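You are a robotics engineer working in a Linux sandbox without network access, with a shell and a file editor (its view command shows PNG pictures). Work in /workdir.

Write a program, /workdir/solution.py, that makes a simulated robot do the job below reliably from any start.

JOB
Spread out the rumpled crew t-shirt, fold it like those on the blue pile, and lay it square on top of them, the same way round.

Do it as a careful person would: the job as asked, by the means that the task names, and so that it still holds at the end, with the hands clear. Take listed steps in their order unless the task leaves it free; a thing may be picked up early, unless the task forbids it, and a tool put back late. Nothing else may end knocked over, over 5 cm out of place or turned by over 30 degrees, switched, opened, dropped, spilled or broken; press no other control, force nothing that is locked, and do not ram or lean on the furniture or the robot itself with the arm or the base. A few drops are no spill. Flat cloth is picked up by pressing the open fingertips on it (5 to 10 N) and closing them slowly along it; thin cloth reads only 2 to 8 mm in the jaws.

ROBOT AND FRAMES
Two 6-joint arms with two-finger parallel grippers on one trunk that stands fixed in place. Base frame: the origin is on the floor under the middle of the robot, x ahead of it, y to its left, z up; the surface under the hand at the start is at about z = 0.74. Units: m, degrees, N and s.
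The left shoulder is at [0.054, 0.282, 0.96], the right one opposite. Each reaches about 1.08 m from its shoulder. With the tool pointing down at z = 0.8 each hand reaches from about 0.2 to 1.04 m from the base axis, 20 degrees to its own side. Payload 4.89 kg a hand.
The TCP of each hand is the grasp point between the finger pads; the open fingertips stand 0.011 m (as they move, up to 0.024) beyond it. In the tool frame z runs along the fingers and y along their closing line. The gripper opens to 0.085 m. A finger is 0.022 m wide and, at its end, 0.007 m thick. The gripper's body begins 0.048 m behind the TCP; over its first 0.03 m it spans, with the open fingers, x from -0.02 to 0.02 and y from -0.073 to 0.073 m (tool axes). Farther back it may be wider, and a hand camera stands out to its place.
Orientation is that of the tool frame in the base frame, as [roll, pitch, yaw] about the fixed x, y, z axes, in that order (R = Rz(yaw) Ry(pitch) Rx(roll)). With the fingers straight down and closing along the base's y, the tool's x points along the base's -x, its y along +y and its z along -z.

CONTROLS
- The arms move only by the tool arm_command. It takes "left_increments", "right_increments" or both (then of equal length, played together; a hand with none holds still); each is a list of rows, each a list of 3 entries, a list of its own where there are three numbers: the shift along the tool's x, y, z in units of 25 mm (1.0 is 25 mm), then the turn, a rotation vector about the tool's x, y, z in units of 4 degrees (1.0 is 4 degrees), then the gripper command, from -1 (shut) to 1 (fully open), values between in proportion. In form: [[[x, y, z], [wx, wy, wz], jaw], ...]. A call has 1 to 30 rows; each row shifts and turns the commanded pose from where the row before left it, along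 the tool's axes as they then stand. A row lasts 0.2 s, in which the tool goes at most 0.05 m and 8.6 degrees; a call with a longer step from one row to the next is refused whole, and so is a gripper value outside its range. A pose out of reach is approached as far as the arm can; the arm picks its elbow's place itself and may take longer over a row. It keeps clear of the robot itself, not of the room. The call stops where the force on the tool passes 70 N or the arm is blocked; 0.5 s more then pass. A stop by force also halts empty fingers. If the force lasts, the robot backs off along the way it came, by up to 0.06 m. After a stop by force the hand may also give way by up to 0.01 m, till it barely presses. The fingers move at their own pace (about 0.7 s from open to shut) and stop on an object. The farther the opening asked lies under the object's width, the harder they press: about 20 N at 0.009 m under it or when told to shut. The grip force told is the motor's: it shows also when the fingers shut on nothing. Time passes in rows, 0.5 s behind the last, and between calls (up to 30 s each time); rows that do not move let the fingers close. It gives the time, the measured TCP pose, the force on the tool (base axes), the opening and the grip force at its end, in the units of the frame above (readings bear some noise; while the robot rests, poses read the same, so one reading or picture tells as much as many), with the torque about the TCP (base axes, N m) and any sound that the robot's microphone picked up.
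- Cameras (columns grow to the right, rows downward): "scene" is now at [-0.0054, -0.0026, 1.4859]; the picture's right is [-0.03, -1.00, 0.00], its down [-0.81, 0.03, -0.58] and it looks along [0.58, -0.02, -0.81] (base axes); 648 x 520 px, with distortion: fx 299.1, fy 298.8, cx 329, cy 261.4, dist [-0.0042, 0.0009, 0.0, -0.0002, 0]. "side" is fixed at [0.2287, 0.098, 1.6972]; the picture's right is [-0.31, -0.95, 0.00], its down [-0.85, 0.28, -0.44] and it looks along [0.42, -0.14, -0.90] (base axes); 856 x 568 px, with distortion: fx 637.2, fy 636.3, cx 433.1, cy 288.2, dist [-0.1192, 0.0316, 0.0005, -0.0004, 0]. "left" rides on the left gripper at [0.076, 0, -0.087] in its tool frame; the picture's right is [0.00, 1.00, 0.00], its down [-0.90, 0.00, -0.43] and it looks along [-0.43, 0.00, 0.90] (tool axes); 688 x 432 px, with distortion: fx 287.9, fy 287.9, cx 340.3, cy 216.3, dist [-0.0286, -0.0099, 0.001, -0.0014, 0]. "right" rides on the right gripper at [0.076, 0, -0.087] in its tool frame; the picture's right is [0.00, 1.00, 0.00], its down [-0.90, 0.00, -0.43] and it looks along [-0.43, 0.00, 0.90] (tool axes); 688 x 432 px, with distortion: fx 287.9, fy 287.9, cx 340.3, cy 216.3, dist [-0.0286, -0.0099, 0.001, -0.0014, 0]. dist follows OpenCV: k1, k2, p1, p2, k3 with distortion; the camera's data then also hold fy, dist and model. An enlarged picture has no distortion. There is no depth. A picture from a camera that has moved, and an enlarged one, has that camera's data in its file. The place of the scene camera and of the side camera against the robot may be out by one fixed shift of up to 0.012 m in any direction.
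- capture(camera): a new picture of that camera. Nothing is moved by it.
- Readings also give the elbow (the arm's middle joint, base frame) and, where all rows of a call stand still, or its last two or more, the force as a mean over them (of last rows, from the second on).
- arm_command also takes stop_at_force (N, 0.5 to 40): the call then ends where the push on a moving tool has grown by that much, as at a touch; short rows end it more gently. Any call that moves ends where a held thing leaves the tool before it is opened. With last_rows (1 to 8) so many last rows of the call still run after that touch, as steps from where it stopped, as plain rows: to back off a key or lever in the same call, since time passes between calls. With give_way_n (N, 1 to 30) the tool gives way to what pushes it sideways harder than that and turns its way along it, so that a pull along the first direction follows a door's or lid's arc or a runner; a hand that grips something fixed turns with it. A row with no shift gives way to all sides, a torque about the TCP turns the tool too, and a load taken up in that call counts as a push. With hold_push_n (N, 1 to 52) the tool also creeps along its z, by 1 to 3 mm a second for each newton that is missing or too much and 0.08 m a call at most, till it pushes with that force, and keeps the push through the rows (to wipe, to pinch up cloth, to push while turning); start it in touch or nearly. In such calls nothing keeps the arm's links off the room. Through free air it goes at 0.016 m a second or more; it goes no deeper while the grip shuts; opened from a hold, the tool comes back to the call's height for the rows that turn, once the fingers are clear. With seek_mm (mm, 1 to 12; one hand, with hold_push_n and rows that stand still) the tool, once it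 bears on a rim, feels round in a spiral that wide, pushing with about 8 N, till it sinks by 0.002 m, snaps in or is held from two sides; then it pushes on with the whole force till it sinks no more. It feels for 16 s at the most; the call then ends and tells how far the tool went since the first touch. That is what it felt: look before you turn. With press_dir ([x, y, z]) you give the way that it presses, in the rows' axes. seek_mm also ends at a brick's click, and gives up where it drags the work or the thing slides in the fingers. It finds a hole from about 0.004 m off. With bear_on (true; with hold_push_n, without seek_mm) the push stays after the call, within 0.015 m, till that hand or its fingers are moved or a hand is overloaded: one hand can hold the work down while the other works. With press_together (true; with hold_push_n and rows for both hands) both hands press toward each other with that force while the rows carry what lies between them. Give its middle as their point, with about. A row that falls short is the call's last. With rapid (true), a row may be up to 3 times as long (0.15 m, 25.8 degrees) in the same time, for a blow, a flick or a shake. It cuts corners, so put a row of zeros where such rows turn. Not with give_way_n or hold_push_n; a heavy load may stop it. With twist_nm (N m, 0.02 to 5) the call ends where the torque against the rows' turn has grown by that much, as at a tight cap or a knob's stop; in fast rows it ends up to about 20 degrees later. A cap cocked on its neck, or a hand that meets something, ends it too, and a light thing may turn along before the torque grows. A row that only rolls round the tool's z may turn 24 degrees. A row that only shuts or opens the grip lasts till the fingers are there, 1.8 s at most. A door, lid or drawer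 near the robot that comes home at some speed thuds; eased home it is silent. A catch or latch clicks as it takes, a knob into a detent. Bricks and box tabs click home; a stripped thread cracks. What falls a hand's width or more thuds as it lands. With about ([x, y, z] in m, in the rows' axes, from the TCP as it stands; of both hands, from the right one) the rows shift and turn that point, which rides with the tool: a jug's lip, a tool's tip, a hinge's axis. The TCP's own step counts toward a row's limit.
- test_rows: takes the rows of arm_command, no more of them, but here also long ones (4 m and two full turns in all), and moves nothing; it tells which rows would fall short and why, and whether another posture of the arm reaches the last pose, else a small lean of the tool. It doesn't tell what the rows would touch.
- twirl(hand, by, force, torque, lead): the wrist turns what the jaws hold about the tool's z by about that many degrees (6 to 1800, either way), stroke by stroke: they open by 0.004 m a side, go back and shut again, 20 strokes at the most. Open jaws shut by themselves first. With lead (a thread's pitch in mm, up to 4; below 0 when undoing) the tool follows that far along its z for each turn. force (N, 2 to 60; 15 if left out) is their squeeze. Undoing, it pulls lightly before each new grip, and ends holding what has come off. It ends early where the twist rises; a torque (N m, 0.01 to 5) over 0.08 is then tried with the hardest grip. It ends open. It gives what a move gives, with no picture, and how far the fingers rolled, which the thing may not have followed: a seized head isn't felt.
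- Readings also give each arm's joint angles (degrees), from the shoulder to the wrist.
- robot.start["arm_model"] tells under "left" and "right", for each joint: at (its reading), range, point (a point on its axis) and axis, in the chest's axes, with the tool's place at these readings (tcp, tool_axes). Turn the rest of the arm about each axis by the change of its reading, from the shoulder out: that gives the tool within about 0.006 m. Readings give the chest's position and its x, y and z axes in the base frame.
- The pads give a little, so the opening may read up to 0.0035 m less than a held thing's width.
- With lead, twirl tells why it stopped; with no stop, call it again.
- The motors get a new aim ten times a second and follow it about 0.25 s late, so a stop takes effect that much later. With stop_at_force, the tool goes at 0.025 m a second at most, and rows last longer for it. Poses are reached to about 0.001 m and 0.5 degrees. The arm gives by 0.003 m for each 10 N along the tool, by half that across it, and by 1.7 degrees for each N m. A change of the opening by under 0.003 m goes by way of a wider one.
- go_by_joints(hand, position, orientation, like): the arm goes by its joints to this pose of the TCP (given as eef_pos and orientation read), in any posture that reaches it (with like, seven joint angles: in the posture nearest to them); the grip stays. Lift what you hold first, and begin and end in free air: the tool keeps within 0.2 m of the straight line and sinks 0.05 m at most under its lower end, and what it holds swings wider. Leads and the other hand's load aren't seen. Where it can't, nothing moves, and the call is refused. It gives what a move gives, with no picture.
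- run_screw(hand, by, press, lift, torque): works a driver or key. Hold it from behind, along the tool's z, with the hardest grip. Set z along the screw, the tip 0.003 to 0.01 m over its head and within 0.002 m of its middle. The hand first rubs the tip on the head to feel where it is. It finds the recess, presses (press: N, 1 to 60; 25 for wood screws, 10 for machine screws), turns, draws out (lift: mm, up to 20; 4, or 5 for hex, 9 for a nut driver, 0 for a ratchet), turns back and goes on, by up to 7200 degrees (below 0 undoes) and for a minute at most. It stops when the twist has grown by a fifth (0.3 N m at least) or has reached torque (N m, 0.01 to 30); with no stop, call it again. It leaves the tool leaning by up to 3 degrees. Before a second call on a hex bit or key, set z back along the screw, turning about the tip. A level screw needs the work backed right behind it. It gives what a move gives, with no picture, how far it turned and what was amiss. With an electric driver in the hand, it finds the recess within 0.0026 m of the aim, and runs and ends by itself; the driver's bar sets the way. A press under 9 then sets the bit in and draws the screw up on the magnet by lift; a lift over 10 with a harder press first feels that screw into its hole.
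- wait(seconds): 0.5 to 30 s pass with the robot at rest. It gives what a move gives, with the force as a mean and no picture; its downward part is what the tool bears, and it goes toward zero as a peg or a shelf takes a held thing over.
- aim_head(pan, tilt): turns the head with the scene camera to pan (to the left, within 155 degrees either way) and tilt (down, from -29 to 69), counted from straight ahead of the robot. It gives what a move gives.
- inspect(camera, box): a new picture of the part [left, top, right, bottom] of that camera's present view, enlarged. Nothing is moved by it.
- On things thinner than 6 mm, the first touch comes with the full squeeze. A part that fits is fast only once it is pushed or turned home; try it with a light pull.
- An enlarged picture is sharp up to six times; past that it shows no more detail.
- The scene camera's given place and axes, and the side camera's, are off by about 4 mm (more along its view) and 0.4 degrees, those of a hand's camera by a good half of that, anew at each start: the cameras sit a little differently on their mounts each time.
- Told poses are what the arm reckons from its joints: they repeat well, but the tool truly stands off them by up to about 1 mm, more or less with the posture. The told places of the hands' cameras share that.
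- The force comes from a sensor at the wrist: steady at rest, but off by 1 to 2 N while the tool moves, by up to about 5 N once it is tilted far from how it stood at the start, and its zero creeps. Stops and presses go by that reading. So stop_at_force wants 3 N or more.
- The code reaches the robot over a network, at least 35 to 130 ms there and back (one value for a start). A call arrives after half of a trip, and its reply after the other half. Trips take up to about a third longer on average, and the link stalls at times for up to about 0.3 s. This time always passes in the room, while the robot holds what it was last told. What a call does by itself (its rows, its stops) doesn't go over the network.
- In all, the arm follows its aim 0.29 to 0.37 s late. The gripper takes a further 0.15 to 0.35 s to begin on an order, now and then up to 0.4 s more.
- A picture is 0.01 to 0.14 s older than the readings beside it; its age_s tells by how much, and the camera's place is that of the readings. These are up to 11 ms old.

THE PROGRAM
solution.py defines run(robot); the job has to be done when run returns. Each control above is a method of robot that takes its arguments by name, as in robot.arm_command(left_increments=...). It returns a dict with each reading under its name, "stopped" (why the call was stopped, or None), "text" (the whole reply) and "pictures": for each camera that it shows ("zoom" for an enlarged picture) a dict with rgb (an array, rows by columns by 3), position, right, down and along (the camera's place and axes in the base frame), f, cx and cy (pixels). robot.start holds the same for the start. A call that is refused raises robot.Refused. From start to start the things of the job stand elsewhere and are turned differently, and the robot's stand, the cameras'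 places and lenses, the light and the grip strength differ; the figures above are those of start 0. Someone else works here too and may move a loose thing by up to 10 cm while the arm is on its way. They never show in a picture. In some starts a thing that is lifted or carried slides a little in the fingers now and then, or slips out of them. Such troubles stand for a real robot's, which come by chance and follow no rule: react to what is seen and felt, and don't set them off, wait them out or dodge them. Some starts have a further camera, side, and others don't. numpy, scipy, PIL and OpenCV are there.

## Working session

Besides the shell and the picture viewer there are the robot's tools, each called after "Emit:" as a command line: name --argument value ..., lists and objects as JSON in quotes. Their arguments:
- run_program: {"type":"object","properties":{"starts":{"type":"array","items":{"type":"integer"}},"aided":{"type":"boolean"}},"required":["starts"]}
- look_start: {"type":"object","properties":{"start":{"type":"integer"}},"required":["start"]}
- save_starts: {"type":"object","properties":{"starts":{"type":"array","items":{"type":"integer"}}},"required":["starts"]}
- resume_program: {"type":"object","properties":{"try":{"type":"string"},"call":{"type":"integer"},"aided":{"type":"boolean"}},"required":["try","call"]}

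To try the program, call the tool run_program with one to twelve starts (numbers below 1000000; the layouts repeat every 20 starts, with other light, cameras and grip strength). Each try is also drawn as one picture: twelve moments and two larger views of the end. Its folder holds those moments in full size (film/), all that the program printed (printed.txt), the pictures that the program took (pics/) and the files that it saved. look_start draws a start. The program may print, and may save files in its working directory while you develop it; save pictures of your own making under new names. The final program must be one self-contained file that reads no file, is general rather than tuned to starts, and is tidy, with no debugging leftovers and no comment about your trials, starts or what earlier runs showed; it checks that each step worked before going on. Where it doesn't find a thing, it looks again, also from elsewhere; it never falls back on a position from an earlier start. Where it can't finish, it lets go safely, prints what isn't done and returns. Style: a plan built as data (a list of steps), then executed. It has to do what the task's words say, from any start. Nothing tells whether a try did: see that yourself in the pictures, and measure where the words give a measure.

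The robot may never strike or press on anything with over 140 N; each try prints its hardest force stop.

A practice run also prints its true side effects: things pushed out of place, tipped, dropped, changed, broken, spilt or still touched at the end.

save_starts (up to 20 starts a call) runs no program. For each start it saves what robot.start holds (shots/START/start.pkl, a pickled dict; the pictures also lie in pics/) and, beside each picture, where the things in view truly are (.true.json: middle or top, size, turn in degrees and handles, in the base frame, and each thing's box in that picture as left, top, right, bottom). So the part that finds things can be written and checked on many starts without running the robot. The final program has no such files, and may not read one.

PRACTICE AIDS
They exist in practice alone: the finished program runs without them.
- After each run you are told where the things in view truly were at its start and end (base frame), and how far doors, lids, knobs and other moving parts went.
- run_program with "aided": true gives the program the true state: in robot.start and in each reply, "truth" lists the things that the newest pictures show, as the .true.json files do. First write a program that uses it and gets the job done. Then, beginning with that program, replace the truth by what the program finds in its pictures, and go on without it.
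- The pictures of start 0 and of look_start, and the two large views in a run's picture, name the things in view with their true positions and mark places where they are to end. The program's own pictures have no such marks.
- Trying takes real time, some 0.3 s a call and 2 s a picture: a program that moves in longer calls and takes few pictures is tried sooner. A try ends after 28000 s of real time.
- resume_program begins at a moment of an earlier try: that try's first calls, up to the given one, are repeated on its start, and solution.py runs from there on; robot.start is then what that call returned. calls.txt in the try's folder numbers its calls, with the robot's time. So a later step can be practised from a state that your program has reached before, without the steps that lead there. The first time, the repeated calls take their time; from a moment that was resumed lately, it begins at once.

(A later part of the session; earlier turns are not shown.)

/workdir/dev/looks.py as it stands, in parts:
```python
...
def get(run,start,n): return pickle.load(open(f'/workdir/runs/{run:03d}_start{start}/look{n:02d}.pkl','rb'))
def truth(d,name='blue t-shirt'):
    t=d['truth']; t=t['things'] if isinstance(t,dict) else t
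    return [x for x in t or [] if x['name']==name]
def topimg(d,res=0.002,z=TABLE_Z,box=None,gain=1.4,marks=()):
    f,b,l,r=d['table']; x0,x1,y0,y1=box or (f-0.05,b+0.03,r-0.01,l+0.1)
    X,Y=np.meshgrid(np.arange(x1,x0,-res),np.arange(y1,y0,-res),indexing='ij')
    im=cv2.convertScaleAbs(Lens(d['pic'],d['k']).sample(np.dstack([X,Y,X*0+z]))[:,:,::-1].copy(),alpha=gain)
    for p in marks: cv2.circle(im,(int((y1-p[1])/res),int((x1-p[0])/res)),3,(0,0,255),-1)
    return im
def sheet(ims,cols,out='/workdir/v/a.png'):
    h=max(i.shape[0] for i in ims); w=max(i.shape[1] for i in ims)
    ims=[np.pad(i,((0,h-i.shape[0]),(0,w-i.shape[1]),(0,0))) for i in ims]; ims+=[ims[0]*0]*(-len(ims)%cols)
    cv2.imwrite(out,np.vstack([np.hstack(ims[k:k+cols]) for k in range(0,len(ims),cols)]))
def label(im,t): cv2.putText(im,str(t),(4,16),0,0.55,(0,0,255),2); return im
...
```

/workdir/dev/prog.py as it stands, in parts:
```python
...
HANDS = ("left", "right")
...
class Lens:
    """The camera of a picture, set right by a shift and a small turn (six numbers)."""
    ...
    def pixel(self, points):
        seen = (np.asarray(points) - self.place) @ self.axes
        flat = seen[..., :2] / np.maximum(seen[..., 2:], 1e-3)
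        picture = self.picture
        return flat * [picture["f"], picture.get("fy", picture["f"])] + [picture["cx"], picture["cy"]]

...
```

Emit:
run_program --starts '[0,1,2,3,4,7,8,10,12,13,16,19]' --aided true

```text
start 0: the program ran to its end; ended at 169 s after 89 calls; force stops 0; side effects: none; picture: runs/016_start0/film.png
truly, at the start (base frame, m): blue t-shirt middle [0.482, 0.02, 0.754], its own corners (two of the hem, then the upper outer ends) [[0.736, -0.156, 0.746], [0.694, 0.237, 0.741], [0.343, 0.274, 0.746], [0.363, -0.187, 0.745]], the middle of its top edge [0.363, 0.033, 0.776], 44% lying open; folded blue t-shirt middle [0.532, -0.419, 0.769], turned -89.0 degrees; folded blue t-shirt middle [0.549, -0.414, 0.749], turned -91.0 degrees; white wiping cloth middle [0.554, 0.527, 0.758], its own corners [[0.595, 0.443, 0.741], [0.518, 0.48, 0.741], [0.507, 0.527, 0.741], [0.59, 0.657, 0.741]], 30% lying open
truly, at the end (base frame, m): blue t-shirt middle [0.515, -0.423, 0.791], its own corners (two of the hem, then the upper outer ends) [[0.615, -0.321, 0.782], [0.594, -0.59, 0.742], [0.62, -0.475, 0.78], [0.645, -0.364, 0.788]], the middle of its top edge [0.728, -0.422, 0.763], 34% lying open; folded blue t-shirt middle [0.532, -0.419, 0.769], turned -89.0 degrees; folded blue t-shirt middle [0.549, -0.414, 0.749], turned -91.0 degrees; white wiping cloth middle [0.556, 0.528, 0.758], its own corners [[0.595, 0.443, 0.741], [0.523, 0.473, 0.741], [0.507, 0.527, 0.741], [0.59, 0.659, 0.741]], 30% lying open
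not done: lay the shirt on the pile

start 1: the program ran to its end; ended at 181 s after 91 calls; force stops 0; side effects: none; picture: runs/016_start1/film.png
truly, at the start (base frame, m): blue t-shirt middle [0.559, 0.045, 0.754], its own corners (two of the hem, then the upper outer ends) [[0.768, -0.182, 0.746], [0.813, 0.21, 0.741], [0.477, 0.322, 0.746], [0.396, -0.132, 0.745]], the middle of its top edge [0.445, 0.083, 0.776], 44% lying open; folded blue t-shirt middle [0.532, -0.419, 0.769], turned -89.0 degrees; folded blue t-shirt middle [0.549, -0.414, 0.749], turned -91.0 degrees; white wiping cloth middle [0.554, 0.527, 0.758], its own corners [[0.595, 0.443, 0.741], [0.518, 0.48, 0.741], [0.507, 0.528, 0.741], [0.589, 0.658, 0.741]], 30% lying open
truly, at the end (base frame, m): blue t-shirt middle [0.509, -0.423, 0.791], its own corners (two of the hem, then the upper outer ends) [[0.617, -0.335, 0.785], [0.6, -0.59, 0.747], [0.617, -0.475, 0.792], [0.627, -0.389, 0.788]], the middle of its top edge [0.722, -0.408, 0.777], 34% lying open; folded blue t-shirt middle [0.532, -0.419, 0.769], turned -89.0 degrees; folded blue t-shirt middle [0.549, -0.414, 0.749], turned -91.0 degrees; white wiping cloth middle [0.555, 0.529, 0.757], its own corners [[0.594, 0.443, 0.741], [0.523, 0.477, 0.741], [0.507, 0.528, 0.741], [0.589, 0.66, 0.741]], 30% lying open
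not done: lay the shirt on the pile

start 2: the program ran to its end; ended at 172 s after 89 calls; force stops 0; side effects: none; picture: runs/016_start2/film.png
truly, at the start (base frame, m): blue t-shirt middle [0.54, -0.017, 0.754], its own corners (two of the hem, then the upper outer ends) [[0.773, -0.219, 0.746], [0.774, 0.175, 0.741], [0.428, 0.25, 0.747], [0.398, -0.211, 0.744]], the middle of its top edge [0.423, 0.009, 0.776], 44% lying open; folded blue t-shirt middle [0.582, -0.469, 0.769], turned -89.0 degrees; folded blue t-shirt middle [0.599, -0.464, 0.749], turned -91.0 degrees
truly, at the end (base frame, m): blue t-shirt middle [0.559, -0.473, 0.791], its own corners (two of the hem, then the upper outer ends) [[0.658, -0.386, 0.786], [0.642, -0.642, 0.764], [0.651, -0.51, 0.78], [0.657, -0.471, 0.796]], the middle of its top edge [0.761, -0.466, 0.781], 34% lying open; white wiping cloth middle [0.604, 0.477, 0.758], its own corners [[0.645, 0.393, 0.741], [0.567, 0.425, 0.741], [0.557, 0.478, 0.741], [0.64, 0.608, 0.741]], 30% lying open; folded blue t-shirt middle [0.582, -0.469, 0.769], turned -89.0 degrees; folded blue t-shirt middle [0.599, -0.464, 0.749], turned -91.0 degrees; orange wiping cloth middle [0.365, 0.504, 0.755], its own corners [[0.321, 0.383, 0.75], [0.359, 0.462, 0.741], [0.43, 0.607, 0.741], [0.46, 0.485, 0.741]], 32% lying open
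not done: lay the shirt on the pile

start 3: the program ran to its end; ended at 179 s after 104 calls; force stops 0; side effects: none; picture: runs/016_start3/film.png
truly, at the start (base frame, m): blue t-shirt middle [0.692, 0.03, 0.754], its own corners (two of the hem, then the upper outer ends) [[0.943, -0.148, 0.746], [0.906, 0.244, 0.741], [0.555, 0.285, 0.746], [0.57, -0.176, 0.745]], the middle of its top edge [0.573, 0.044, 0.776], 44% lying open; folded blue t-shirt middle [0.732, -0.419, 0.769], turned -89.0 degrees; folded blue t-shirt middle [0.749, -0.414, 0.749], turned -91.0 degrees
truly, at the end (base frame, m): blue t-shirt middle [0.72, -0.415, 0.794], its own corners (two of the hem, then the upper outer ends) [[0.731, -0.304, 0.781], [0.741, -0.541, 0.781], [0.809, -0.445, 0.793], [0.853, -0.273, 0.772]], the middle of its top edge [0.838, -0.377, 0.781], 32% lying open; folded blue t-shirt middle [0.732, -0.419, 0.769], turned -89.0 degrees; folded blue t-shirt middle [0.749, -0.414, 0.749], turned -91.0 degrees; white wiping cloth middle [0.754, 0.527, 0.758], its own corners [[0.795, 0.443, 0.741], [0.718, 0.48, 0.741], [0.707, 0.528, 0.741], [0.789, 0.658, 0.741]], 30% lying open; orange wiping cloth middle [0.515, 0.554, 0.755], its own corners [[0.471, 0.433, 0.75], [0.509, 0.512, 0.741], [0.58, 0.657, 0.741], [0.61, 0.535, 0.741]], 32% lying open
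not done: spread the shirt out
not done: fold the first side
not done: fold the second side
not done: lay the shirt on the pile

start 4: the program ran to its end; ended at 179 s after 89 calls; force stops 0; side effects: none; picture: runs/016_start4/film.png
truly, at the start (base frame, m): blue t-shirt middle [0.535, 0.015, 0.754], its own corners (two of the hem, then the upper outer ends) [[0.784, -0.167, 0.746], [0.753, 0.227, 0.741], [0.402, 0.272, 0.746], [0.41, -0.19, 0.745]], the middle of its top edge [0.416, 0.031, 0.776], 44% lying open; folded blue t-shirt middle [0.532, -0.419, 0.769], turned -89.0 degrees; folded blue t-shirt middle [0.549, -0.414, 0.749], turned -91.0 degrees; white wiping cloth middle [0.554, 0.527, 0.758], its own corners [[0.595, 0.443, 0.741], [0.518, 0.48, 0.741], [0.507, 0.527, 0.741], [0.59, 0.657, 0.741]], 30% lying open
truly, at the end (base frame, m): blue t-shirt middle [0.508, -0.429, 0.79], its own corners (two of the hem, then the upper outer ends) [[0.627, -0.33, 0.784], [0.61, -0.575, 0.771], [0.596, -0.433, 0.801], [0.59, -0.443, 0.787]], the middle of its top edge [0.714, -0.42, 0.781], 33% lying open; folded blue t-shirt middle [0.531, -0.419, 0.769], turned -89.0 degrees; folded blue t-shirt middle [0.549, -0.414, 0.749], turned -91.0 degrees; white wiping cloth middle [0.554, 0.527, 0.758], its own corners [[0.595, 0.443, 0.741], [0.518, 0.48, 0.741], [0.507, 0.527, 0.741], [0.59, 0.658, 0.741]], 30% lying open
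not done: lay the shirt on the pile

start 7: the program ran to its end; ended at 176 s after 90 calls; force stops 0; side effects: none; picture: runs/016_start7/film.png
truly, at the start (base frame, m): blue t-shirt middle [0.631, 0.059, 0.754], its own corners (two of the hem, then the upper outer ends) [[0.848, -0.161, 0.746], [0.88, 0.232, 0.741], [0.54, 0.334, 0.746], [0.474, -0.123, 0.745]], the middle of its top edge [0.517, 0.094, 0.776], 44% lying open; folded blue t-shirt middle [0.632, -0.419, 0.769], turned -89.0 degrees; folded blue t-shirt middle [0.649, -0.414, 0.749], turned -91.0 degrees; white wiping cloth middle [0.654, 0.527, 0.758], its own corners [[0.695, 0.443, 0.741], [0.618, 0.48, 0.741], [0.607, 0.527, 0.741], [0.69, 0.657, 0.741]], 30% lying open
truly, at the end (base frame, m): blue t-shirt middle [0.609, -0.424, 0.79], its own corners (two of the hem, then the upper outer ends) [[0.712, -0.3, 0.781], [0.693, -0.591, 0.753], [0.721, -0.474, 0.781], [0.735, -0.379, 0.789]], the middle of its top edge [0.824, -0.417, 0.775], 36% lying open; folded blue t-shirt middle [0.631, -0.419, 0.769], turned -89.0 degrees; folded blue t-shirt middle [0.649, -0.414, 0.749], turned -91.0 degrees; white wiping cloth middle [0.655, 0.527, 0.758], its own corners [[0.695, 0.443, 0.741], [0.619, 0.478, 0.741], [0.607, 0.527, 0.741], [0.69, 0.658, 0.741]], 29% lying open; orange wiping cloth middle [0.415, 0.554, 0.755], its own corners [[0.371, 0.433, 0.75], [0.409, 0.511, 0.741], [0.48, 0.657, 0.741], [0.51, 0.535, 0.741]], 32% lying open
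not done: lay the shirt on the pile

start 8: the program ran to its end; ended at 177 s after 90 calls; force stops 0; side effects: none; picture: runs/016_start8/film.png
truly, at the start (base frame, m): blue t-shirt middle [0.629, -0.023, 0.754], its own corners (two of the hem, then the upper outer ends) [[0.879, -0.206, 0.746], [0.846, 0.188, 0.741], [0.496, 0.234, 0.746], [0.504, -0.227, 0.745]], the middle of its top edge [0.511, -0.008, 0.776], 44% lying open; folded blue t-shirt middle [0.632, -0.419, 0.769], turned -89.0 degrees; folded blue t-shirt middle [0.649, -0.414, 0.749], turned -91.0 degrees; white wiping cloth middle [0.654, 0.527, 0.758], its own corners [[0.695, 0.443, 0.741], [0.618, 0.48, 0.741], [0.607, 0.528, 0.741], [0.689, 0.658, 0.741]], 30% lying open
truly, at the end (base frame, m): blue t-shirt middle [0.613, -0.423, 0.79], its own corners (two of the hem, then the upper outer ends) [[0.723, -0.308, 0.784], [0.695, -0.598, 0.765], [0.705, -0.483, 0.788], [0.712, -0.406, 0.788]], the middle of its top edge [0.828, -0.418, 0.767], 35% lying open; folded blue t-shirt middle [0.632, -0.419, 0.769], turned -89.0 degrees; folded blue t-shirt middle [0.649, -0.414, 0.749], turned -91.0 degrees; white wiping cloth middle [0.654, 0.527, 0.758], its own corners [[0.695, 0.443, 0.741], [0.618, 0.48, 0.741], [0.607, 0.528, 0.741], [0.689, 0.658, 0.741]], 30% lying open; orange wiping cloth middle [0.415, 0.554, 0.755], its own corners [[0.371, 0.433, 0.75], [0.409, 0.512, 0.741], [0.48, 0.657, 0.741], [0.51, 0.535, 0.741]], 32% lying open
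not done: lay the shirt on the pile

start 10: the program ran to its end; ended at 174 s after 89 calls; force stops 0; side effects: none; picture: runs/016_start10/film.png
truly, at the start (base frame, m): blue t-shirt middle [0.555, 0.019, 0.754], its own corners (two of the hem, then the upper outer ends) [[0.825, -0.131, 0.746], [0.744, 0.256, 0.741], [0.39, 0.257, 0.746], [0.456, -0.2, 0.745]], the middle of its top edge [0.435, 0.02, 0.776], 44% lying open; folded blue t-shirt middle [0.532, -0.419, 0.769], turned -89.0 degrees; folded blue t-shirt middle [0.549, -0.414, 0.749], turned -91.0 degrees; white wiping cloth middle [0.554, 0.527, 0.758], its own corners [[0.595, 0.443, 0.741], [0.518, 0.48, 0.741], [0.507, 0.528, 0.741], [0.589, 0.658, 0.741]], 30% lying open
truly, at the end (base frame, m): blue t-shirt middle [0.515, -0.42, 0.789], its own corners (two of the hem, then the upper outer ends) [[0.617, -0.324, 0.783], [0.598, -0.595, 0.763], [0.616, -0.464, 0.79], [0.645, -0.391, 0.786]], the middle of its top edge [0.725, -0.422, 0.768], 36% lying open; folded blue t-shirt middle [0.532, -0.419, 0.769], turned -89.0 degrees; folded blue t-shirt middle [0.549, -0.414, 0.749], turned -91.0 degrees; white wiping cloth middle [0.557, 0.527, 0.758], its own corners [[0.597, 0.443, 0.741], [0.525, 0.475, 0.741], [0.507, 0.528, 0.741], [0.589, 0.659, 0.742]], 30% lying open
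not done: lay the shirt on the pile

start 12: the program ran to its end; ended at 170 s after 89 calls; force stops 0; side effects: none; picture: runs/016_start12/film.png
truly, at the start (base frame, m): blue t-shirt middle [0.579, -0.073, 0.754], its own corners (two of the hem, then the upper outer ends) [[0.829, -0.256, 0.746], [0.796, 0.138, 0.741], [0.447, 0.183, 0.746], [0.454, -0.277, 0.745]], the middle of its top edge [0.461, -0.058, 0.776], 44% lying open; folded blue t-shirt middle [0.582, -0.469, 0.769], turned -89.0 degrees; folded blue t-shirt middle [0.599, -0.464, 0.749], turned -91.0 degrees
truly, at the end (base frame, m): blue t-shirt middle [0.559, -0.477, 0.792], its own corners (two of the hem, then the upper outer ends) [[0.676, -0.375, 0.788], [0.642, -0.636, 0.765], [0.655, -0.491, 0.782], [0.653, -0.455, 0.785]], the middle of its top edge [0.772, -0.468, 0.779], 34% lying open; folded blue t-shirt middle [0.581, -0.469, 0.769], turned -89.0 degrees; white wiping cloth middle [0.605, 0.478, 0.758], its own corners [[0.645, 0.393, 0.741], [0.57, 0.428, 0.741], [0.557, 0.478, 0.741], [0.64, 0.608, 0.741]], 30% lying open; folded blue t-shirt middle [0.599, -0.464, 0.749], turned -91.0 degrees; orange wiping cloth middle [0.365, 0.504, 0.755], its own corners [[0.321, 0.383, 0.75], [0.359, 0.461, 0.741], [0.43, 0.607, 0.741], [0.46, 0.485, 0.741]], 32% lying open
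not done: lay the shirt on the pile

start 13: the program ran to its end; ended at 169 s after 89 calls; force stops 0; side effects: none; picture: runs/016_start13/film.png
truly, at the start (base frame, m): blue t-shirt middle [0.529, -0.073, 0.754], its own corners (two of the hem, then the upper outer ends) [[0.779, -0.256, 0.746], [0.746, 0.138, 0.741], [0.396, 0.184, 0.746], [0.404, -0.277, 0.745]], the middle of its top edge [0.411, -0.058, 0.776], 44% lying open; folded blue t-shirt middle [0.532, -0.469, 0.769], turned -89.0 degrees; folded blue t-shirt middle [0.549, -0.464, 0.749], turned -91.0 degrees; white wiping cloth middle [0.554, 0.477, 0.758], its own corners [[0.595, 0.393, 0.741], [0.518, 0.43, 0.741], [0.507, 0.478, 0.741], [0.589, 0.608, 0.741]], 30% lying open
truly, at the end (base frame, m): blue t-shirt middle [0.513, -0.469, 0.791], its own corners (two of the hem, then the upper outer ends) [[0.608, -0.377, 0.786], [0.592, -0.64, 0.744], [0.599, -0.518, 0.783], [0.609, -0.427, 0.783]], the middle of its top edge [0.725, -0.467, 0.768], 35% lying open; folded blue t-shirt middle [0.532, -0.469, 0.769], turned -89.0 degrees; white wiping cloth middle [0.554, 0.477, 0.758], its own corners [[0.595, 0.393, 0.741], [0.518, 0.43, 0.741], [0.507, 0.478, 0.741], [0.589, 0.608, 0.741]], 30% lying open; folded blue t-shirt middle [0.549, -0.464, 0.749], turned -91.0 degrees
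not done: lay the shirt on the pile

start 16: the program ran to its end; ended at 177 s after 89 calls; force stops 0; side effects: none; picture: runs/016_start16/film.png
truly, at the start (base frame, m): blue t-shirt middle [0.513, 0.057, 0.754], its own corners (two of the hem, then the upper outer ends) [[0.739, -0.153, 0.746], [0.754, 0.241, 0.741], [0.411, 0.327, 0.746], [0.364, -0.132, 0.745]], the middle of its top edge [0.397, 0.086, 0.776], 44% lying open; folded blue t-shirt middle [0.532, -0.419, 0.769], turned -89.0 degrees; folded blue t-shirt middle [0.549, -0.414, 0.749], turned -91.0 degrees; white wiping cloth middle [0.554, 0.527, 0.758], its own corners [[0.595, 0.443, 0.741], [0.518, 0.48, 0.741], [0.507, 0.528, 0.741], [0.589, 0.658, 0.741]], 30% lying open
truly, at the end (base frame, m): blue t-shirt middle [0.508, -0.422, 0.791], its own corners (two of the hem, then the upper outer ends) [[0.617, -0.33, 0.801], [0.608, -0.596, 0.759], [0.613, -0.453, 0.79], [0.611, -0.385, 0.783]], the middle of its top edge [0.718, -0.415, 0.781], 34% lying open; folded blue t-shirt middle [0.532, -0.419, 0.769], turned -89.0 degrees; folded blue t-shirt middle [0.549, -0.414, 0.749], turned -91.0 degrees; white wiping cloth middle [0.556, 0.528, 0.758], its own corners [[0.595, 0.443, 0.741], [0.523, 0.473, 0.741], [0.507, 0.528, 0.741], [0.589, 0.659, 0.741]], 30% lying open
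not done: lay the shirt on the pile

start 19: the program ran to its end; ended at 167 s after 89 calls; force stops 0; side effects: none; picture: runs/016_start19/film.png
truly, at the start (base frame, m): blue t-shirt middle [0.555, 0.013, 0.754], its own corners (two of the hem, then the upper outer ends) [[0.803, -0.174, 0.745], [0.773, 0.223, 0.741], [0.423, 0.27, 0.746], [0.429, -0.192, 0.745]], the middle of its top edge [0.436, 0.029, 0.776], 44% lying open; folded blue t-shirt middle [0.532, -0.419, 0.769], turned -89.0 degrees; folded blue t-shirt middle [0.549, -0.414, 0.749], turned -91.0 degrees; white wiping cloth middle [0.554, 0.527, 0.758], its own corners [[0.595, 0.443, 0.741], [0.518, 0.48, 0.741], [0.507, 0.527, 0.741], [0.59, 0.657, 0.741]], 30% lying open
truly, at the end (base frame, m): blue t-shirt middle [0.508, -0.426, 0.791], its own corners (two of the hem, then the upper outer ends) [[0.622, -0.324, 0.784], [0.596, -0.595, 0.758], [0.585, -0.454, 0.785], [0.603, -0.408, 0.788]], the middle of its top edge [0.718, -0.434, 0.781], 35% lying open; folded blue t-shirt middle [0.532, -0.419, 0.769], turned -89.0 degrees; folded blue t-shirt middle [0.549, -0.414, 0.749], turned -91.0 degrees; white wiping cloth middle [0.554, 0.527, 0.758], its own corners [[0.595, 0.443, 0.741], [0.518, 0.48, 0.741], [0.507, 0.527, 0.741], [0.59, 0.657, 0.741]], 30% lying open
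not done: lay the shirt on the pile
```

```bash
cd /workdir/dev; ls ../runs/016_start0/ ../runs/016_start0/film; python - <<'E'
from looks import *
ims=[]
for s in (0,1,2,3,4,7,8,10,12,13,16,19):
    n=len(glob.glob(f'/workdir/runs/016_start{s}/look*.pkl')); d=get(16,s,n); c=d['pile'][0]
    ims.append(label(topimg(d,0.0012,0.79,(c[0]-0.27,c[0]+0.27,c[1]-0.23,c[1]+0.23),1.6),s))
sheet(ims,4)
E
```

```text
../runs/016_start0/:
calls.txt
film
film.png
log.txt
look01.pkl
look02.pkl
look03.pkl
look04.pkl
look05.pkl
look06.pkl
look07.pkl
look08.pkl
look09.pkl
look10.pkl
look11.pkl
look12.pkl
look13.pkl
look14.pkl
look15.pkl
look16.pkl
look17.pkl
pics
printed.txt
solution.py

../runs/016_start0/film:
00_0s.png
01_8s.png
02_26s.png
03_39s.png
04_52s.png
05_65s.png
06_86s.png
07_98s.png
08_113s.png
09_128s.png
10_153s.png
11_169s.png
```

View /workdir/v/a.png

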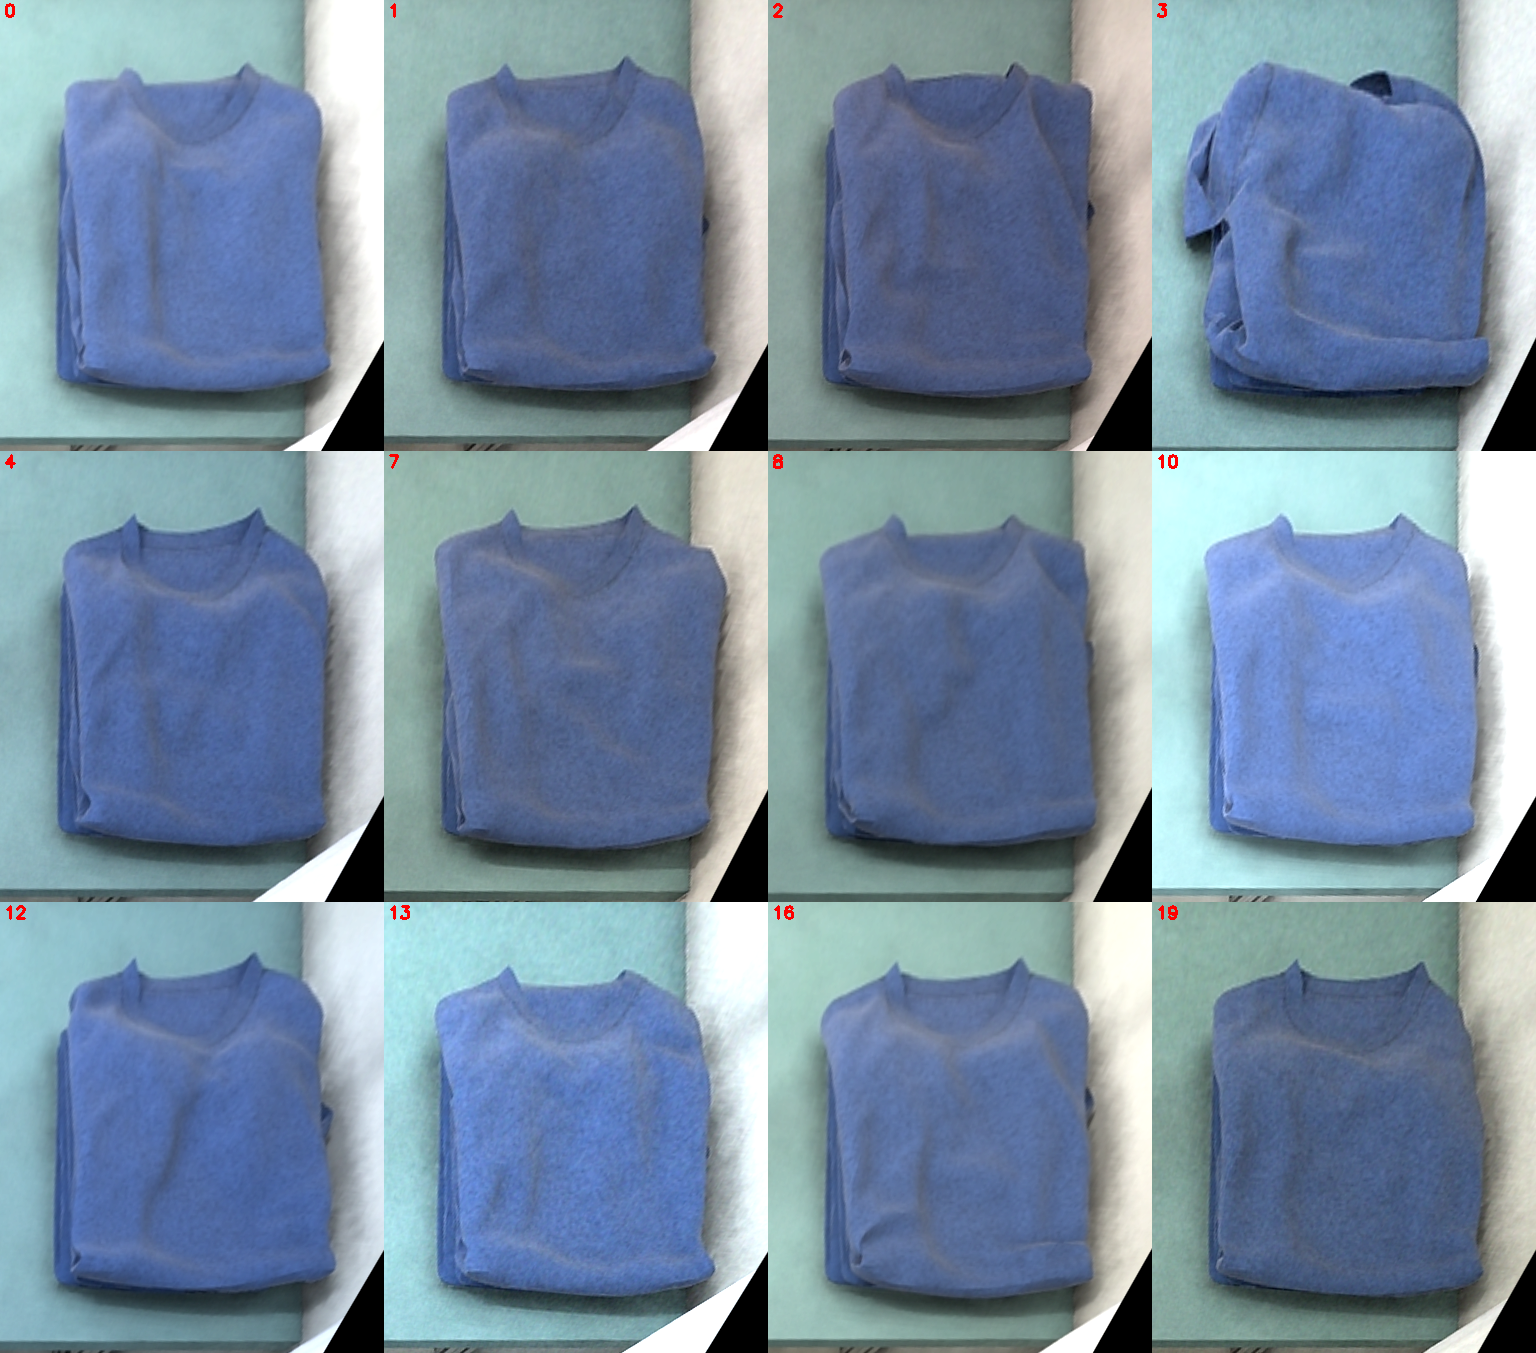

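```bash
cd /workdir/dev; python - <<'E'
from looks import *
ims=[]
for s in (0,4,7,13):
  for n in (7,10,13):
    d=get(16,s,n); f,b,l,r=d['table']; t=truth(d)[0]
    ims.append(label(topimg(d,0.0015,0.75,(f+0.1,f+0.6,l-0.68,l+0.1),1.6,t['own_corners']),f'{s}:{n}'))
sheet(ims,3)
for s in (0,1,2,4,7,8,10,12,13,16,19):
    off=np.array(truth(get(16,s,1),'folded blue t-shirt')[0]['centre'])-[0.532,-0.419,0.769]; off[2]=0
    print(s,*[np.array(truth(get(16,s,n))[0]['own_corners'][1])-off for n in (7,10,13,17)], '|', (np.array(truth(get(16,s,17))[0]['corners'])-off)[:,:2].ravel(), truth(get(16,s,17))[0]['top_z'])
print(truth(get(16,0,1),'folded blue t-shirt'))
E
tail -32 ../runs/016_start0/log.txt | cut -c1-170
```

```text
0 [0.749 0.386 0.751] [0.736 0.389 0.753] [ 0.74  -0.067  0.784] [ 0.594 -0.59   0.742] | [ 0.355 -0.285  0.351 -0.571  0.702 -0.551  0.701 -0.272] 0.82
1 [0.75  0.408 0.743] [0.74  0.409 0.743] [ 0.745 -0.063  0.773] [ 0.6   -0.59   0.747] | [ 0.35  -0.281  0.348 -0.567  0.702 -0.542  0.69  -0.267] 0.822
2 [0.749 0.398 0.745] [0.736 0.401 0.745] [ 0.733 -0.07   0.771] [ 0.592 -0.592  0.764] | [ 0.338 -0.556  0.674 -0.571  0.698 -0.275  0.35  -0.277] 0.818
4 [0.744 0.391 0.747] [0.729 0.392 0.748] [ 0.725 -0.142  0.778] [ 0.61  -0.575  0.771] | [ 0.35  -0.289  0.34  -0.563  0.686 -0.566  0.679 -0.267] 0.816
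7 [0.752 0.405 0.745] [0.743 0.405 0.746] [ 0.744 -0.078  0.772] [ 0.593 -0.591  0.753] | [ 0.345 -0.278  0.345 -0.571  0.685 -0.571  0.684 -0.252] 0.817
8 [0.748 0.406 0.747] [0.732 0.407 0.747] [ 0.731 -0.056  0.773] [ 0.595 -0.598  0.765] | [ 0.347 -0.287  0.338 -0.564  0.693 -0.569  0.695 -0.262] 0.818
10 [0.738 0.391 0.754] [0.726 0.392 0.754] [ 0.735 -0.112  0.762] [ 0.598 -0.595  0.763] | [ 0.357 -0.273  0.339 -0.558  0.696 -0.564  0.701 -0.264] 0.816
12 [0.731 0.388 0.753] [0.719 0.39  0.752] [ 0.735 -0.073  0.773] [ 0.592 -0.586  0.765] | [ 0.354 -0.274  0.343 -0.566  0.694 -0.559  0.689 -0.278] 0.82
13 [0.74  0.4   0.746] [0.728 0.405 0.746] [ 0.736 -0.06   0.763] [ 0.592 -0.59   0.744] | [ 0.352 -0.282  0.348 -0.57   0.695 -0.572  0.696 -0.261] 0.82
16 [0.748 0.381 0.749] [0.736 0.385 0.752] [ 0.75  -0.072  0.769] [ 0.608 -0.596  0.759] | [ 0.352 -0.291  0.342 -0.564  0.691 -0.561  0.682 -0.262] 0.818
19 [0.758 0.421 0.751] [0.74  0.422 0.751] [ 0.76  -0.063  0.77 ] [ 0.596 -0.595  0.758] | [ 0.361 -0.267  0.345 -0.568  0.682 -0.577  0.688 -0.267] 0.819
[{'name': 'folded blue t-shirt', 'centre': [0.532, -0.419, 0.769], 'size': [0.286, 0.372, 0.02], 'yaw': -89.0, 'tilt': 0, 'foot_top_z': [0.76, 0.779]}, {'name': 'folded blue t-shirt', 'centre': [0.549, -0.414, 0.749], 'size': [0.286, 0.372, 0.02], 'yaw': -91.0, 'tilt': 0, 'foot_top_z': [0.736, 0.762]}]
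58 [109.6|1550] n=4 L [0.623 0.415 0.879] F=[-0.5 -0.3 -0.2] w=22.5 R [ 0.744 -0.082  0.879] F=[ 0.1 -0.4 -0.3] w=21.6 
59 [112.9|1563] n=13 L [0.62  0.42  1.103] F=[-0.3 -0.2 -0.6] w=0.0 R [ 0.598 -0.36   1.102] F=[ 0.1  0.2 -0.3] w=0.0 
60 glance 10
== fold_hem_up from call 60
62 [117.7|1571] n=19 L [0.81  0.393 0.839] F=[-0.8 -0.2  0.4] w=49.5 R [0.552 0.385 0.825] F=[-0.8  0.1 -0.1] w=50.1 
63 glance 11
64 [118.9|1583] n=2 L [0.81  0.394 0.774] F=[-0.7 -0.2  0.1] w=49.5 R [0.552 0.406 0.769] F=[-0.7  0.6 -0.1] w=50.1 
65 [120.7|1624] n=5 L [0.81  0.394 0.768] F=[-0.2  0.6  4. ] w=50.1 R [0.553 0.41  0.767] F=[-1.  -0.7  5.5] w=50.4 
66 [122.4|1698] n=2 L [0.811 0.394 0.77 ] F=[-0.6  0.   6.1] w=3.6 R [0.554 0.41  0.769] F=[ 2.2 -0.2  7.7] w=3.9 
67 glance 12
68 [128.1|1858] n=24 L [ 0.798 -0.042  0.783] F=[-0.2  1.  -0.1] w=2.7 R [ 0.558 -0.09   0.781] F=[-1.1  1.6  4.6] w=3.9 
69 [130.1|1932] n=1 L [ 0.798 -0.042  0.783] F=[ 0.   0.1 -0.9] w=30.0 R [ 0.558 -0.09   0.781] F=[-1.4  0.   0.7] w=29.7 
70 [131.6|1974] n=4 L [ 0.8   -0.063  0.885] F=[-0.4 -0.3 -1.3] w=30.0 R [ 0.555 -0.11   0.88 ] F=[-0.3  0.2 -0.5] w=30.0 
71 [135.3|1982] n=15 L [0.618 0.42  1.102] F=[-0.9 -0.3  0. ] w=0.0 R [ 0.6   -0.359  1.104] F=[-0.3 -0.2  0. ] w=0.0 
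72 glance 13
== grip_spine from call 72
74 [141.3|1991] n=25 L [0.535 0.134 0.832] F=[-0.3  0.7 -0.4] w=60.0 R [0.767 0.117 0.83 ] F=[-0.5  1.   0. ] w=59.7 
75 glance 14
76 [142.7|2012] n=2 L [0.545 0.125 0.771] F=[-0.5  1.2  0.6] w=60.0 R [0.782 0.115 0.771] F=[-0.7  0.7 -0.2] w=59.7 
77 [144.4|2064] n=5 L [0.546 0.124 0.769] F=[-3.2  2.2  5.8] w=60.9 R [0.785 0.116 0.766] F=[-2.   0.6  4.2] w=60.3 
78 [147.1|2153] n=2 L [0.547 0.124 0.772] F=[ 0.2 -0.2  6.6] w=9.6 R [0.785 0.116 0.772] F=[ 0.4 -0.1  7.8] w=8.4 
79 glance 15
== lift_packet from call 79
81 [153.0|2321] n=25 L [ 0.528 -0.158  1.175] F=[-0.2  0.6 -0.7] w=8.4 R [ 0.682 -0.338  1.174] F=[-0.6  0.2 -1.5] w=7.2 
== lay_on_pile from call 81
82 glance 16
84 [160.1|2503] n=30 L [ 0.431 -0.291  0.858] F=[ 0.   1.2 -0.2] w=7.5 R [ 0.437 -0.529  0.86 ] F=[ 0.5  0.4 -0.3] w=7.2 
85 [161.6|2546] n=4 L [ 0.365 -0.291  0.828] F=[ 0.8  0.6 -0.6] w=7.5 R [ 0.372 -0.528  0.828] F=[2.4 0.  0.6] w=7.2 
86 [163.1|2582] n=1 L [ 0.365 -0.291  0.828] F=[-0.2  1.1 -0.6] w=34.8 R [ 0.372 -0.528  0.828] F=[ 0.9 -0.3  0.3] w=35.1 
87 [164.6|2610] n=4 L [ 0.345 -0.29   0.928] F=[-0.3  1.2 -1.3] w=34.8 R [ 0.359 -0.528  0.928] F=[ 0.2 -0.4  0.1] w=35.1 
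88 [169.2|2615] n=19 L [0.619 0.421 1.102] F=[-0.4  0.  -0.2] w=0.0 R [ 0.601 -0.359  1.103] F=[-0.2 -0.3 -0.3] w=0.0 
89 glance 17
```

View /workdir/v/a.png

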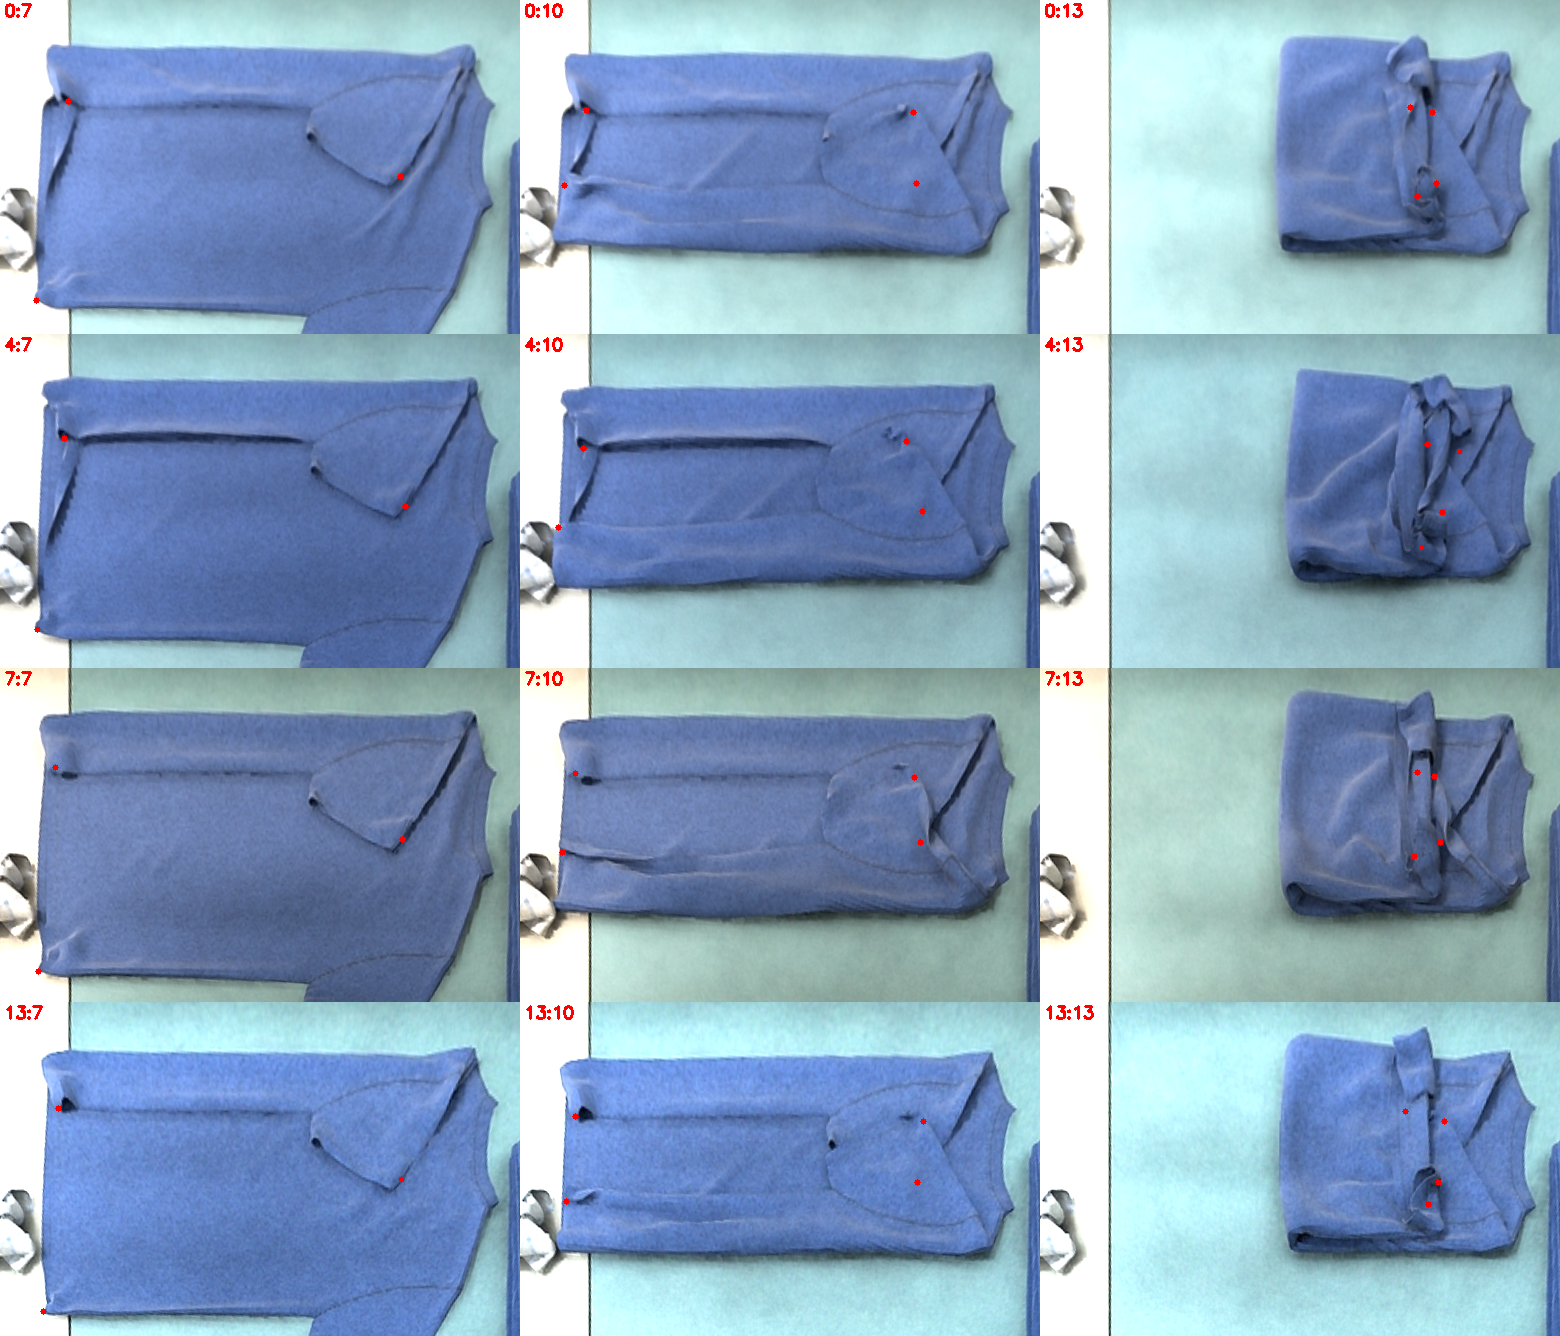

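```bash
cd /workdir/dev; python - <<'E'
from looks import *
ims=[]
for s in (0,4,7,13,16,19):
    d=get(16,s,16); t=truth(d)
    l,r=[np.array(d['poses'][h][:3]) for h in HANDS]; u=(r-l)/np.linalg.norm(r-l); n=np.array([-u[1],u[0],0]); F=np.array([u,n,[0,0,1]])
    if t: print(s,'span',round(np.linalg.norm(r-l),3),*[F@(np.array(c)-(l+r)/2) for c in t[0]['own_corners']+[t[0]['neck']]])
    im=cv2.convertScaleAbs(d['pic']['rgb'][:,:,::-1].copy(),alpha=1.5)
    if t:
      for c in t[0]['own_corners']: cv2.circle(im,tuple(Lens(d['pic'],d['k']).pixel(c).astype(int).tolist()),4,(0,0,255),-1)
    ims.append(label(im[:400,150:648].copy(),s))
sheet(ims,3)
E
grep -i truth -A3 ../runs/012_start0/printed.txt ../runs/011_start0/printed.txt | grep own_c | cut -c1-420
```

```text
0 span 0.239 [-0.083 -0.011 -0.269] [ 0.141 -0.017 -0.262] [ 0.012  0.031 -0.256] [-0.003  0.024 -0.266] [-0.006  0.025 -0.374]
4 span 0.23 [-0.089 -0.013 -0.28 ] [ 0.128 -0.02  -0.279] [-0.012 -0.001 -0.244] [ 0.047 -0.013 -0.228] [-0.002  0.    -0.359]
7 span 0.251 [-0.1   -0.026 -0.272] [ 0.148 -0.032 -0.258] [ 0.003  0.008 -0.263] [-0.012 -0.    -0.269] [-0.007  0.016 -0.371]
13 span 0.237 [-0.085 -0.016 -0.269] [ 0.141 -0.029 -0.261] [ 0.027 -0.022 -0.266] [-0.039 -0.021 -0.272] [-0.007  0.014 -0.369]
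16 span 0.23 [-0.095 -0.008 -0.28 ] [ 0.124 -0.031 -0.273] [ 0.01  -0.004 -0.252] [ 0.002 -0.032 -0.253] [-0.017  0.008 -0.361]
19 span 0.244 [-0.089 -0.013 -0.281] [ 0.137 -0.014 -0.279] [ 0.002  0.008 -0.245] [ 0.013 -0.01  -0.23 ] [ 0.008  0.022 -0.361]
../runs/012_start0/printed.txt:   truth {'centre': [0.508, -0.436, 0.792], 'corners': [[0.374, -0.292, 0.804], [0.373, -0.577, 0.788], [0.662, -0.577, 0.787], [0.667, -0.299, 0.805]], 'top_z': 0.818, 'own_corners': [[0.671, -0.339, 0.782], [0.658, -0.54, 0.784], [0.563, -0.422, 0.803], [0.568, -0.463, 0.785]], 'lies_open': 0.28, 'neck': [0.69, -0.43, 0.781]}
../runs/012_start0/printed.txt:   truth {'centre': [0.505, -0.437, 0.791], 'corners': [[0.351, -0.578, 0.797], [0.66, -0.578, 0.786], [0.666, -0.301, 0.805], [0.364, -0.295, 0.803]], 'top_z': 0.816, 'own_corners': [[0.67, -0.34, 0.782], [0.656, -0.542, 0.784], [0.563, -0.422, 0.802], [0.567, -0.463, 0.785]], 'lies_open': 0.29, 'neck': [0.688, -0.431, 0.781]}
../runs/011_start0/printed.txt:   truth {'centre': [0.689, -0.05, 0.752], 'corners': [[0.544, 0.069, 0.765], [0.56, -0.202, 0.754], [0.828, -0.197, 0.754], [0.826, 0.074, 0.743]], 'top_z': 0.808, 'own_corners': [[0.636, -0.128, 0.768], [0.741, -0.182, 0.77], [0.631, -0.089, 0.745], [0.758, -0.087, 0.749]], 'lies_open': 0.25, 'neck': [0.69, -0.227, 0.743]}
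../runs/011_start0/printed.txt:   truth {'centre': [0.689, -0.05, 0.752], 'corners': [[0.544, 0.069, 0.765], [0.56, -0.202, 0.754], [0.828, -0.197, 0.754], [0.826, 0.074, 0.743]], 'top_z': 0.808, 'own_corners': [[0.636, -0.128, 0.768], [0.741, -0.182, 0.77], [0.631, -0.089, 0.745], [0.758, -0.087, 0.749]], 'lies_open': 0.25, 'neck': [0.69, -0.227, 0.743]}
../runs/011_start0/printed.txt:   truth {'centre': [0.629, -0.153, 1.002], 'corners': [[0.491, -0.198, 0.846], [0.734, -0.253, 0.839], [0.774, -0.179, 1.121], [0.504, -0.103, 1.07]], 'top_z': 1.165, 'own_corners': [[0.549, -0.152, 0.835], [0.699, -0.198, 0.832], [0.583, -0.132, 0.956], [0.674, -0.168, 0.943]], 'lies_open': 0.07, 'neck': [0.616, -0.146, 0.814]}
../runs/011_start0/printed.txt:   truth {'centre': [0.63, -0.151, 1.002], 'corners': [[0.492, -0.196, 0.846], [0.735, -0.248, 0.838], [0.762, -0.16, 1.085], [0.504, -0.102, 1.07]], 'top_z': 1.166, 'own_corners': [[0.55, -0.15, 0.836], [0.7, -0.192, 0.831], [0.584, -0.129, 0.956], [0.674, -0.166, 0.943]], 'lies_open': 0.07, 'neck': [0.617, -0.14, 0.814]}
../runs/011_start0/printed.txt:   truth {'centre': [0.726, -0.429, 1.023], 'corners': [[0.676, -0.565, 0.889], [0.742, -0.561, 1.078], [0.747, -0.285, 0.924], [0.693, -0.288, 0.907]], 'top_z': 1.178, 'own_corners': [[0.73, -0.352, 0.853], [0.716, -0.51, 0.848], [0.724, -0.393, 0.967], [0.724, -0.454, 0.959]], 'lies_open': 0.07, 'neck': [0.756, -0.409, 0.841]}
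../runs/011_start0/printed.txt:   truth {'centre': [0.724, -0.429, 1.023], 'corners': [[0.662, -0.556, 0.852], [0.737, -0.565, 1.092], [0.752, -0.295, 1.04], [0.688, -0.287, 0.908]], 'top_z': 1.178, 'own_corners': [[0.723, -0.352, 0.853], [0.71, -0.51, 0.848], [0.722, -0.394, 0.967], [0.719, -0.454, 0.959]], 'lies_open': 0.07, 'neck': [0.747, -0.408, 0.84]}
../runs/011_start0/printed.txt:   truth {'centre': [0.532, -0.433, 0.795], 'corners': [[0.398, -0.292, 0.821], [0.403, -0.571, 0.833], [0.689, -0.57, 0.783], [0.688, -0.291, 0.801]], 'top_z': 0.841, 'own_corners': [[0.691, -0.335, 0.782], [0.68, -0.533, 0.781], [0.588, -0.417, 0.801], [0.591, -0.459, 0.785]], 'lies_open': 0.28, 'neck': [0.717, -0.422, 0.782]}
```

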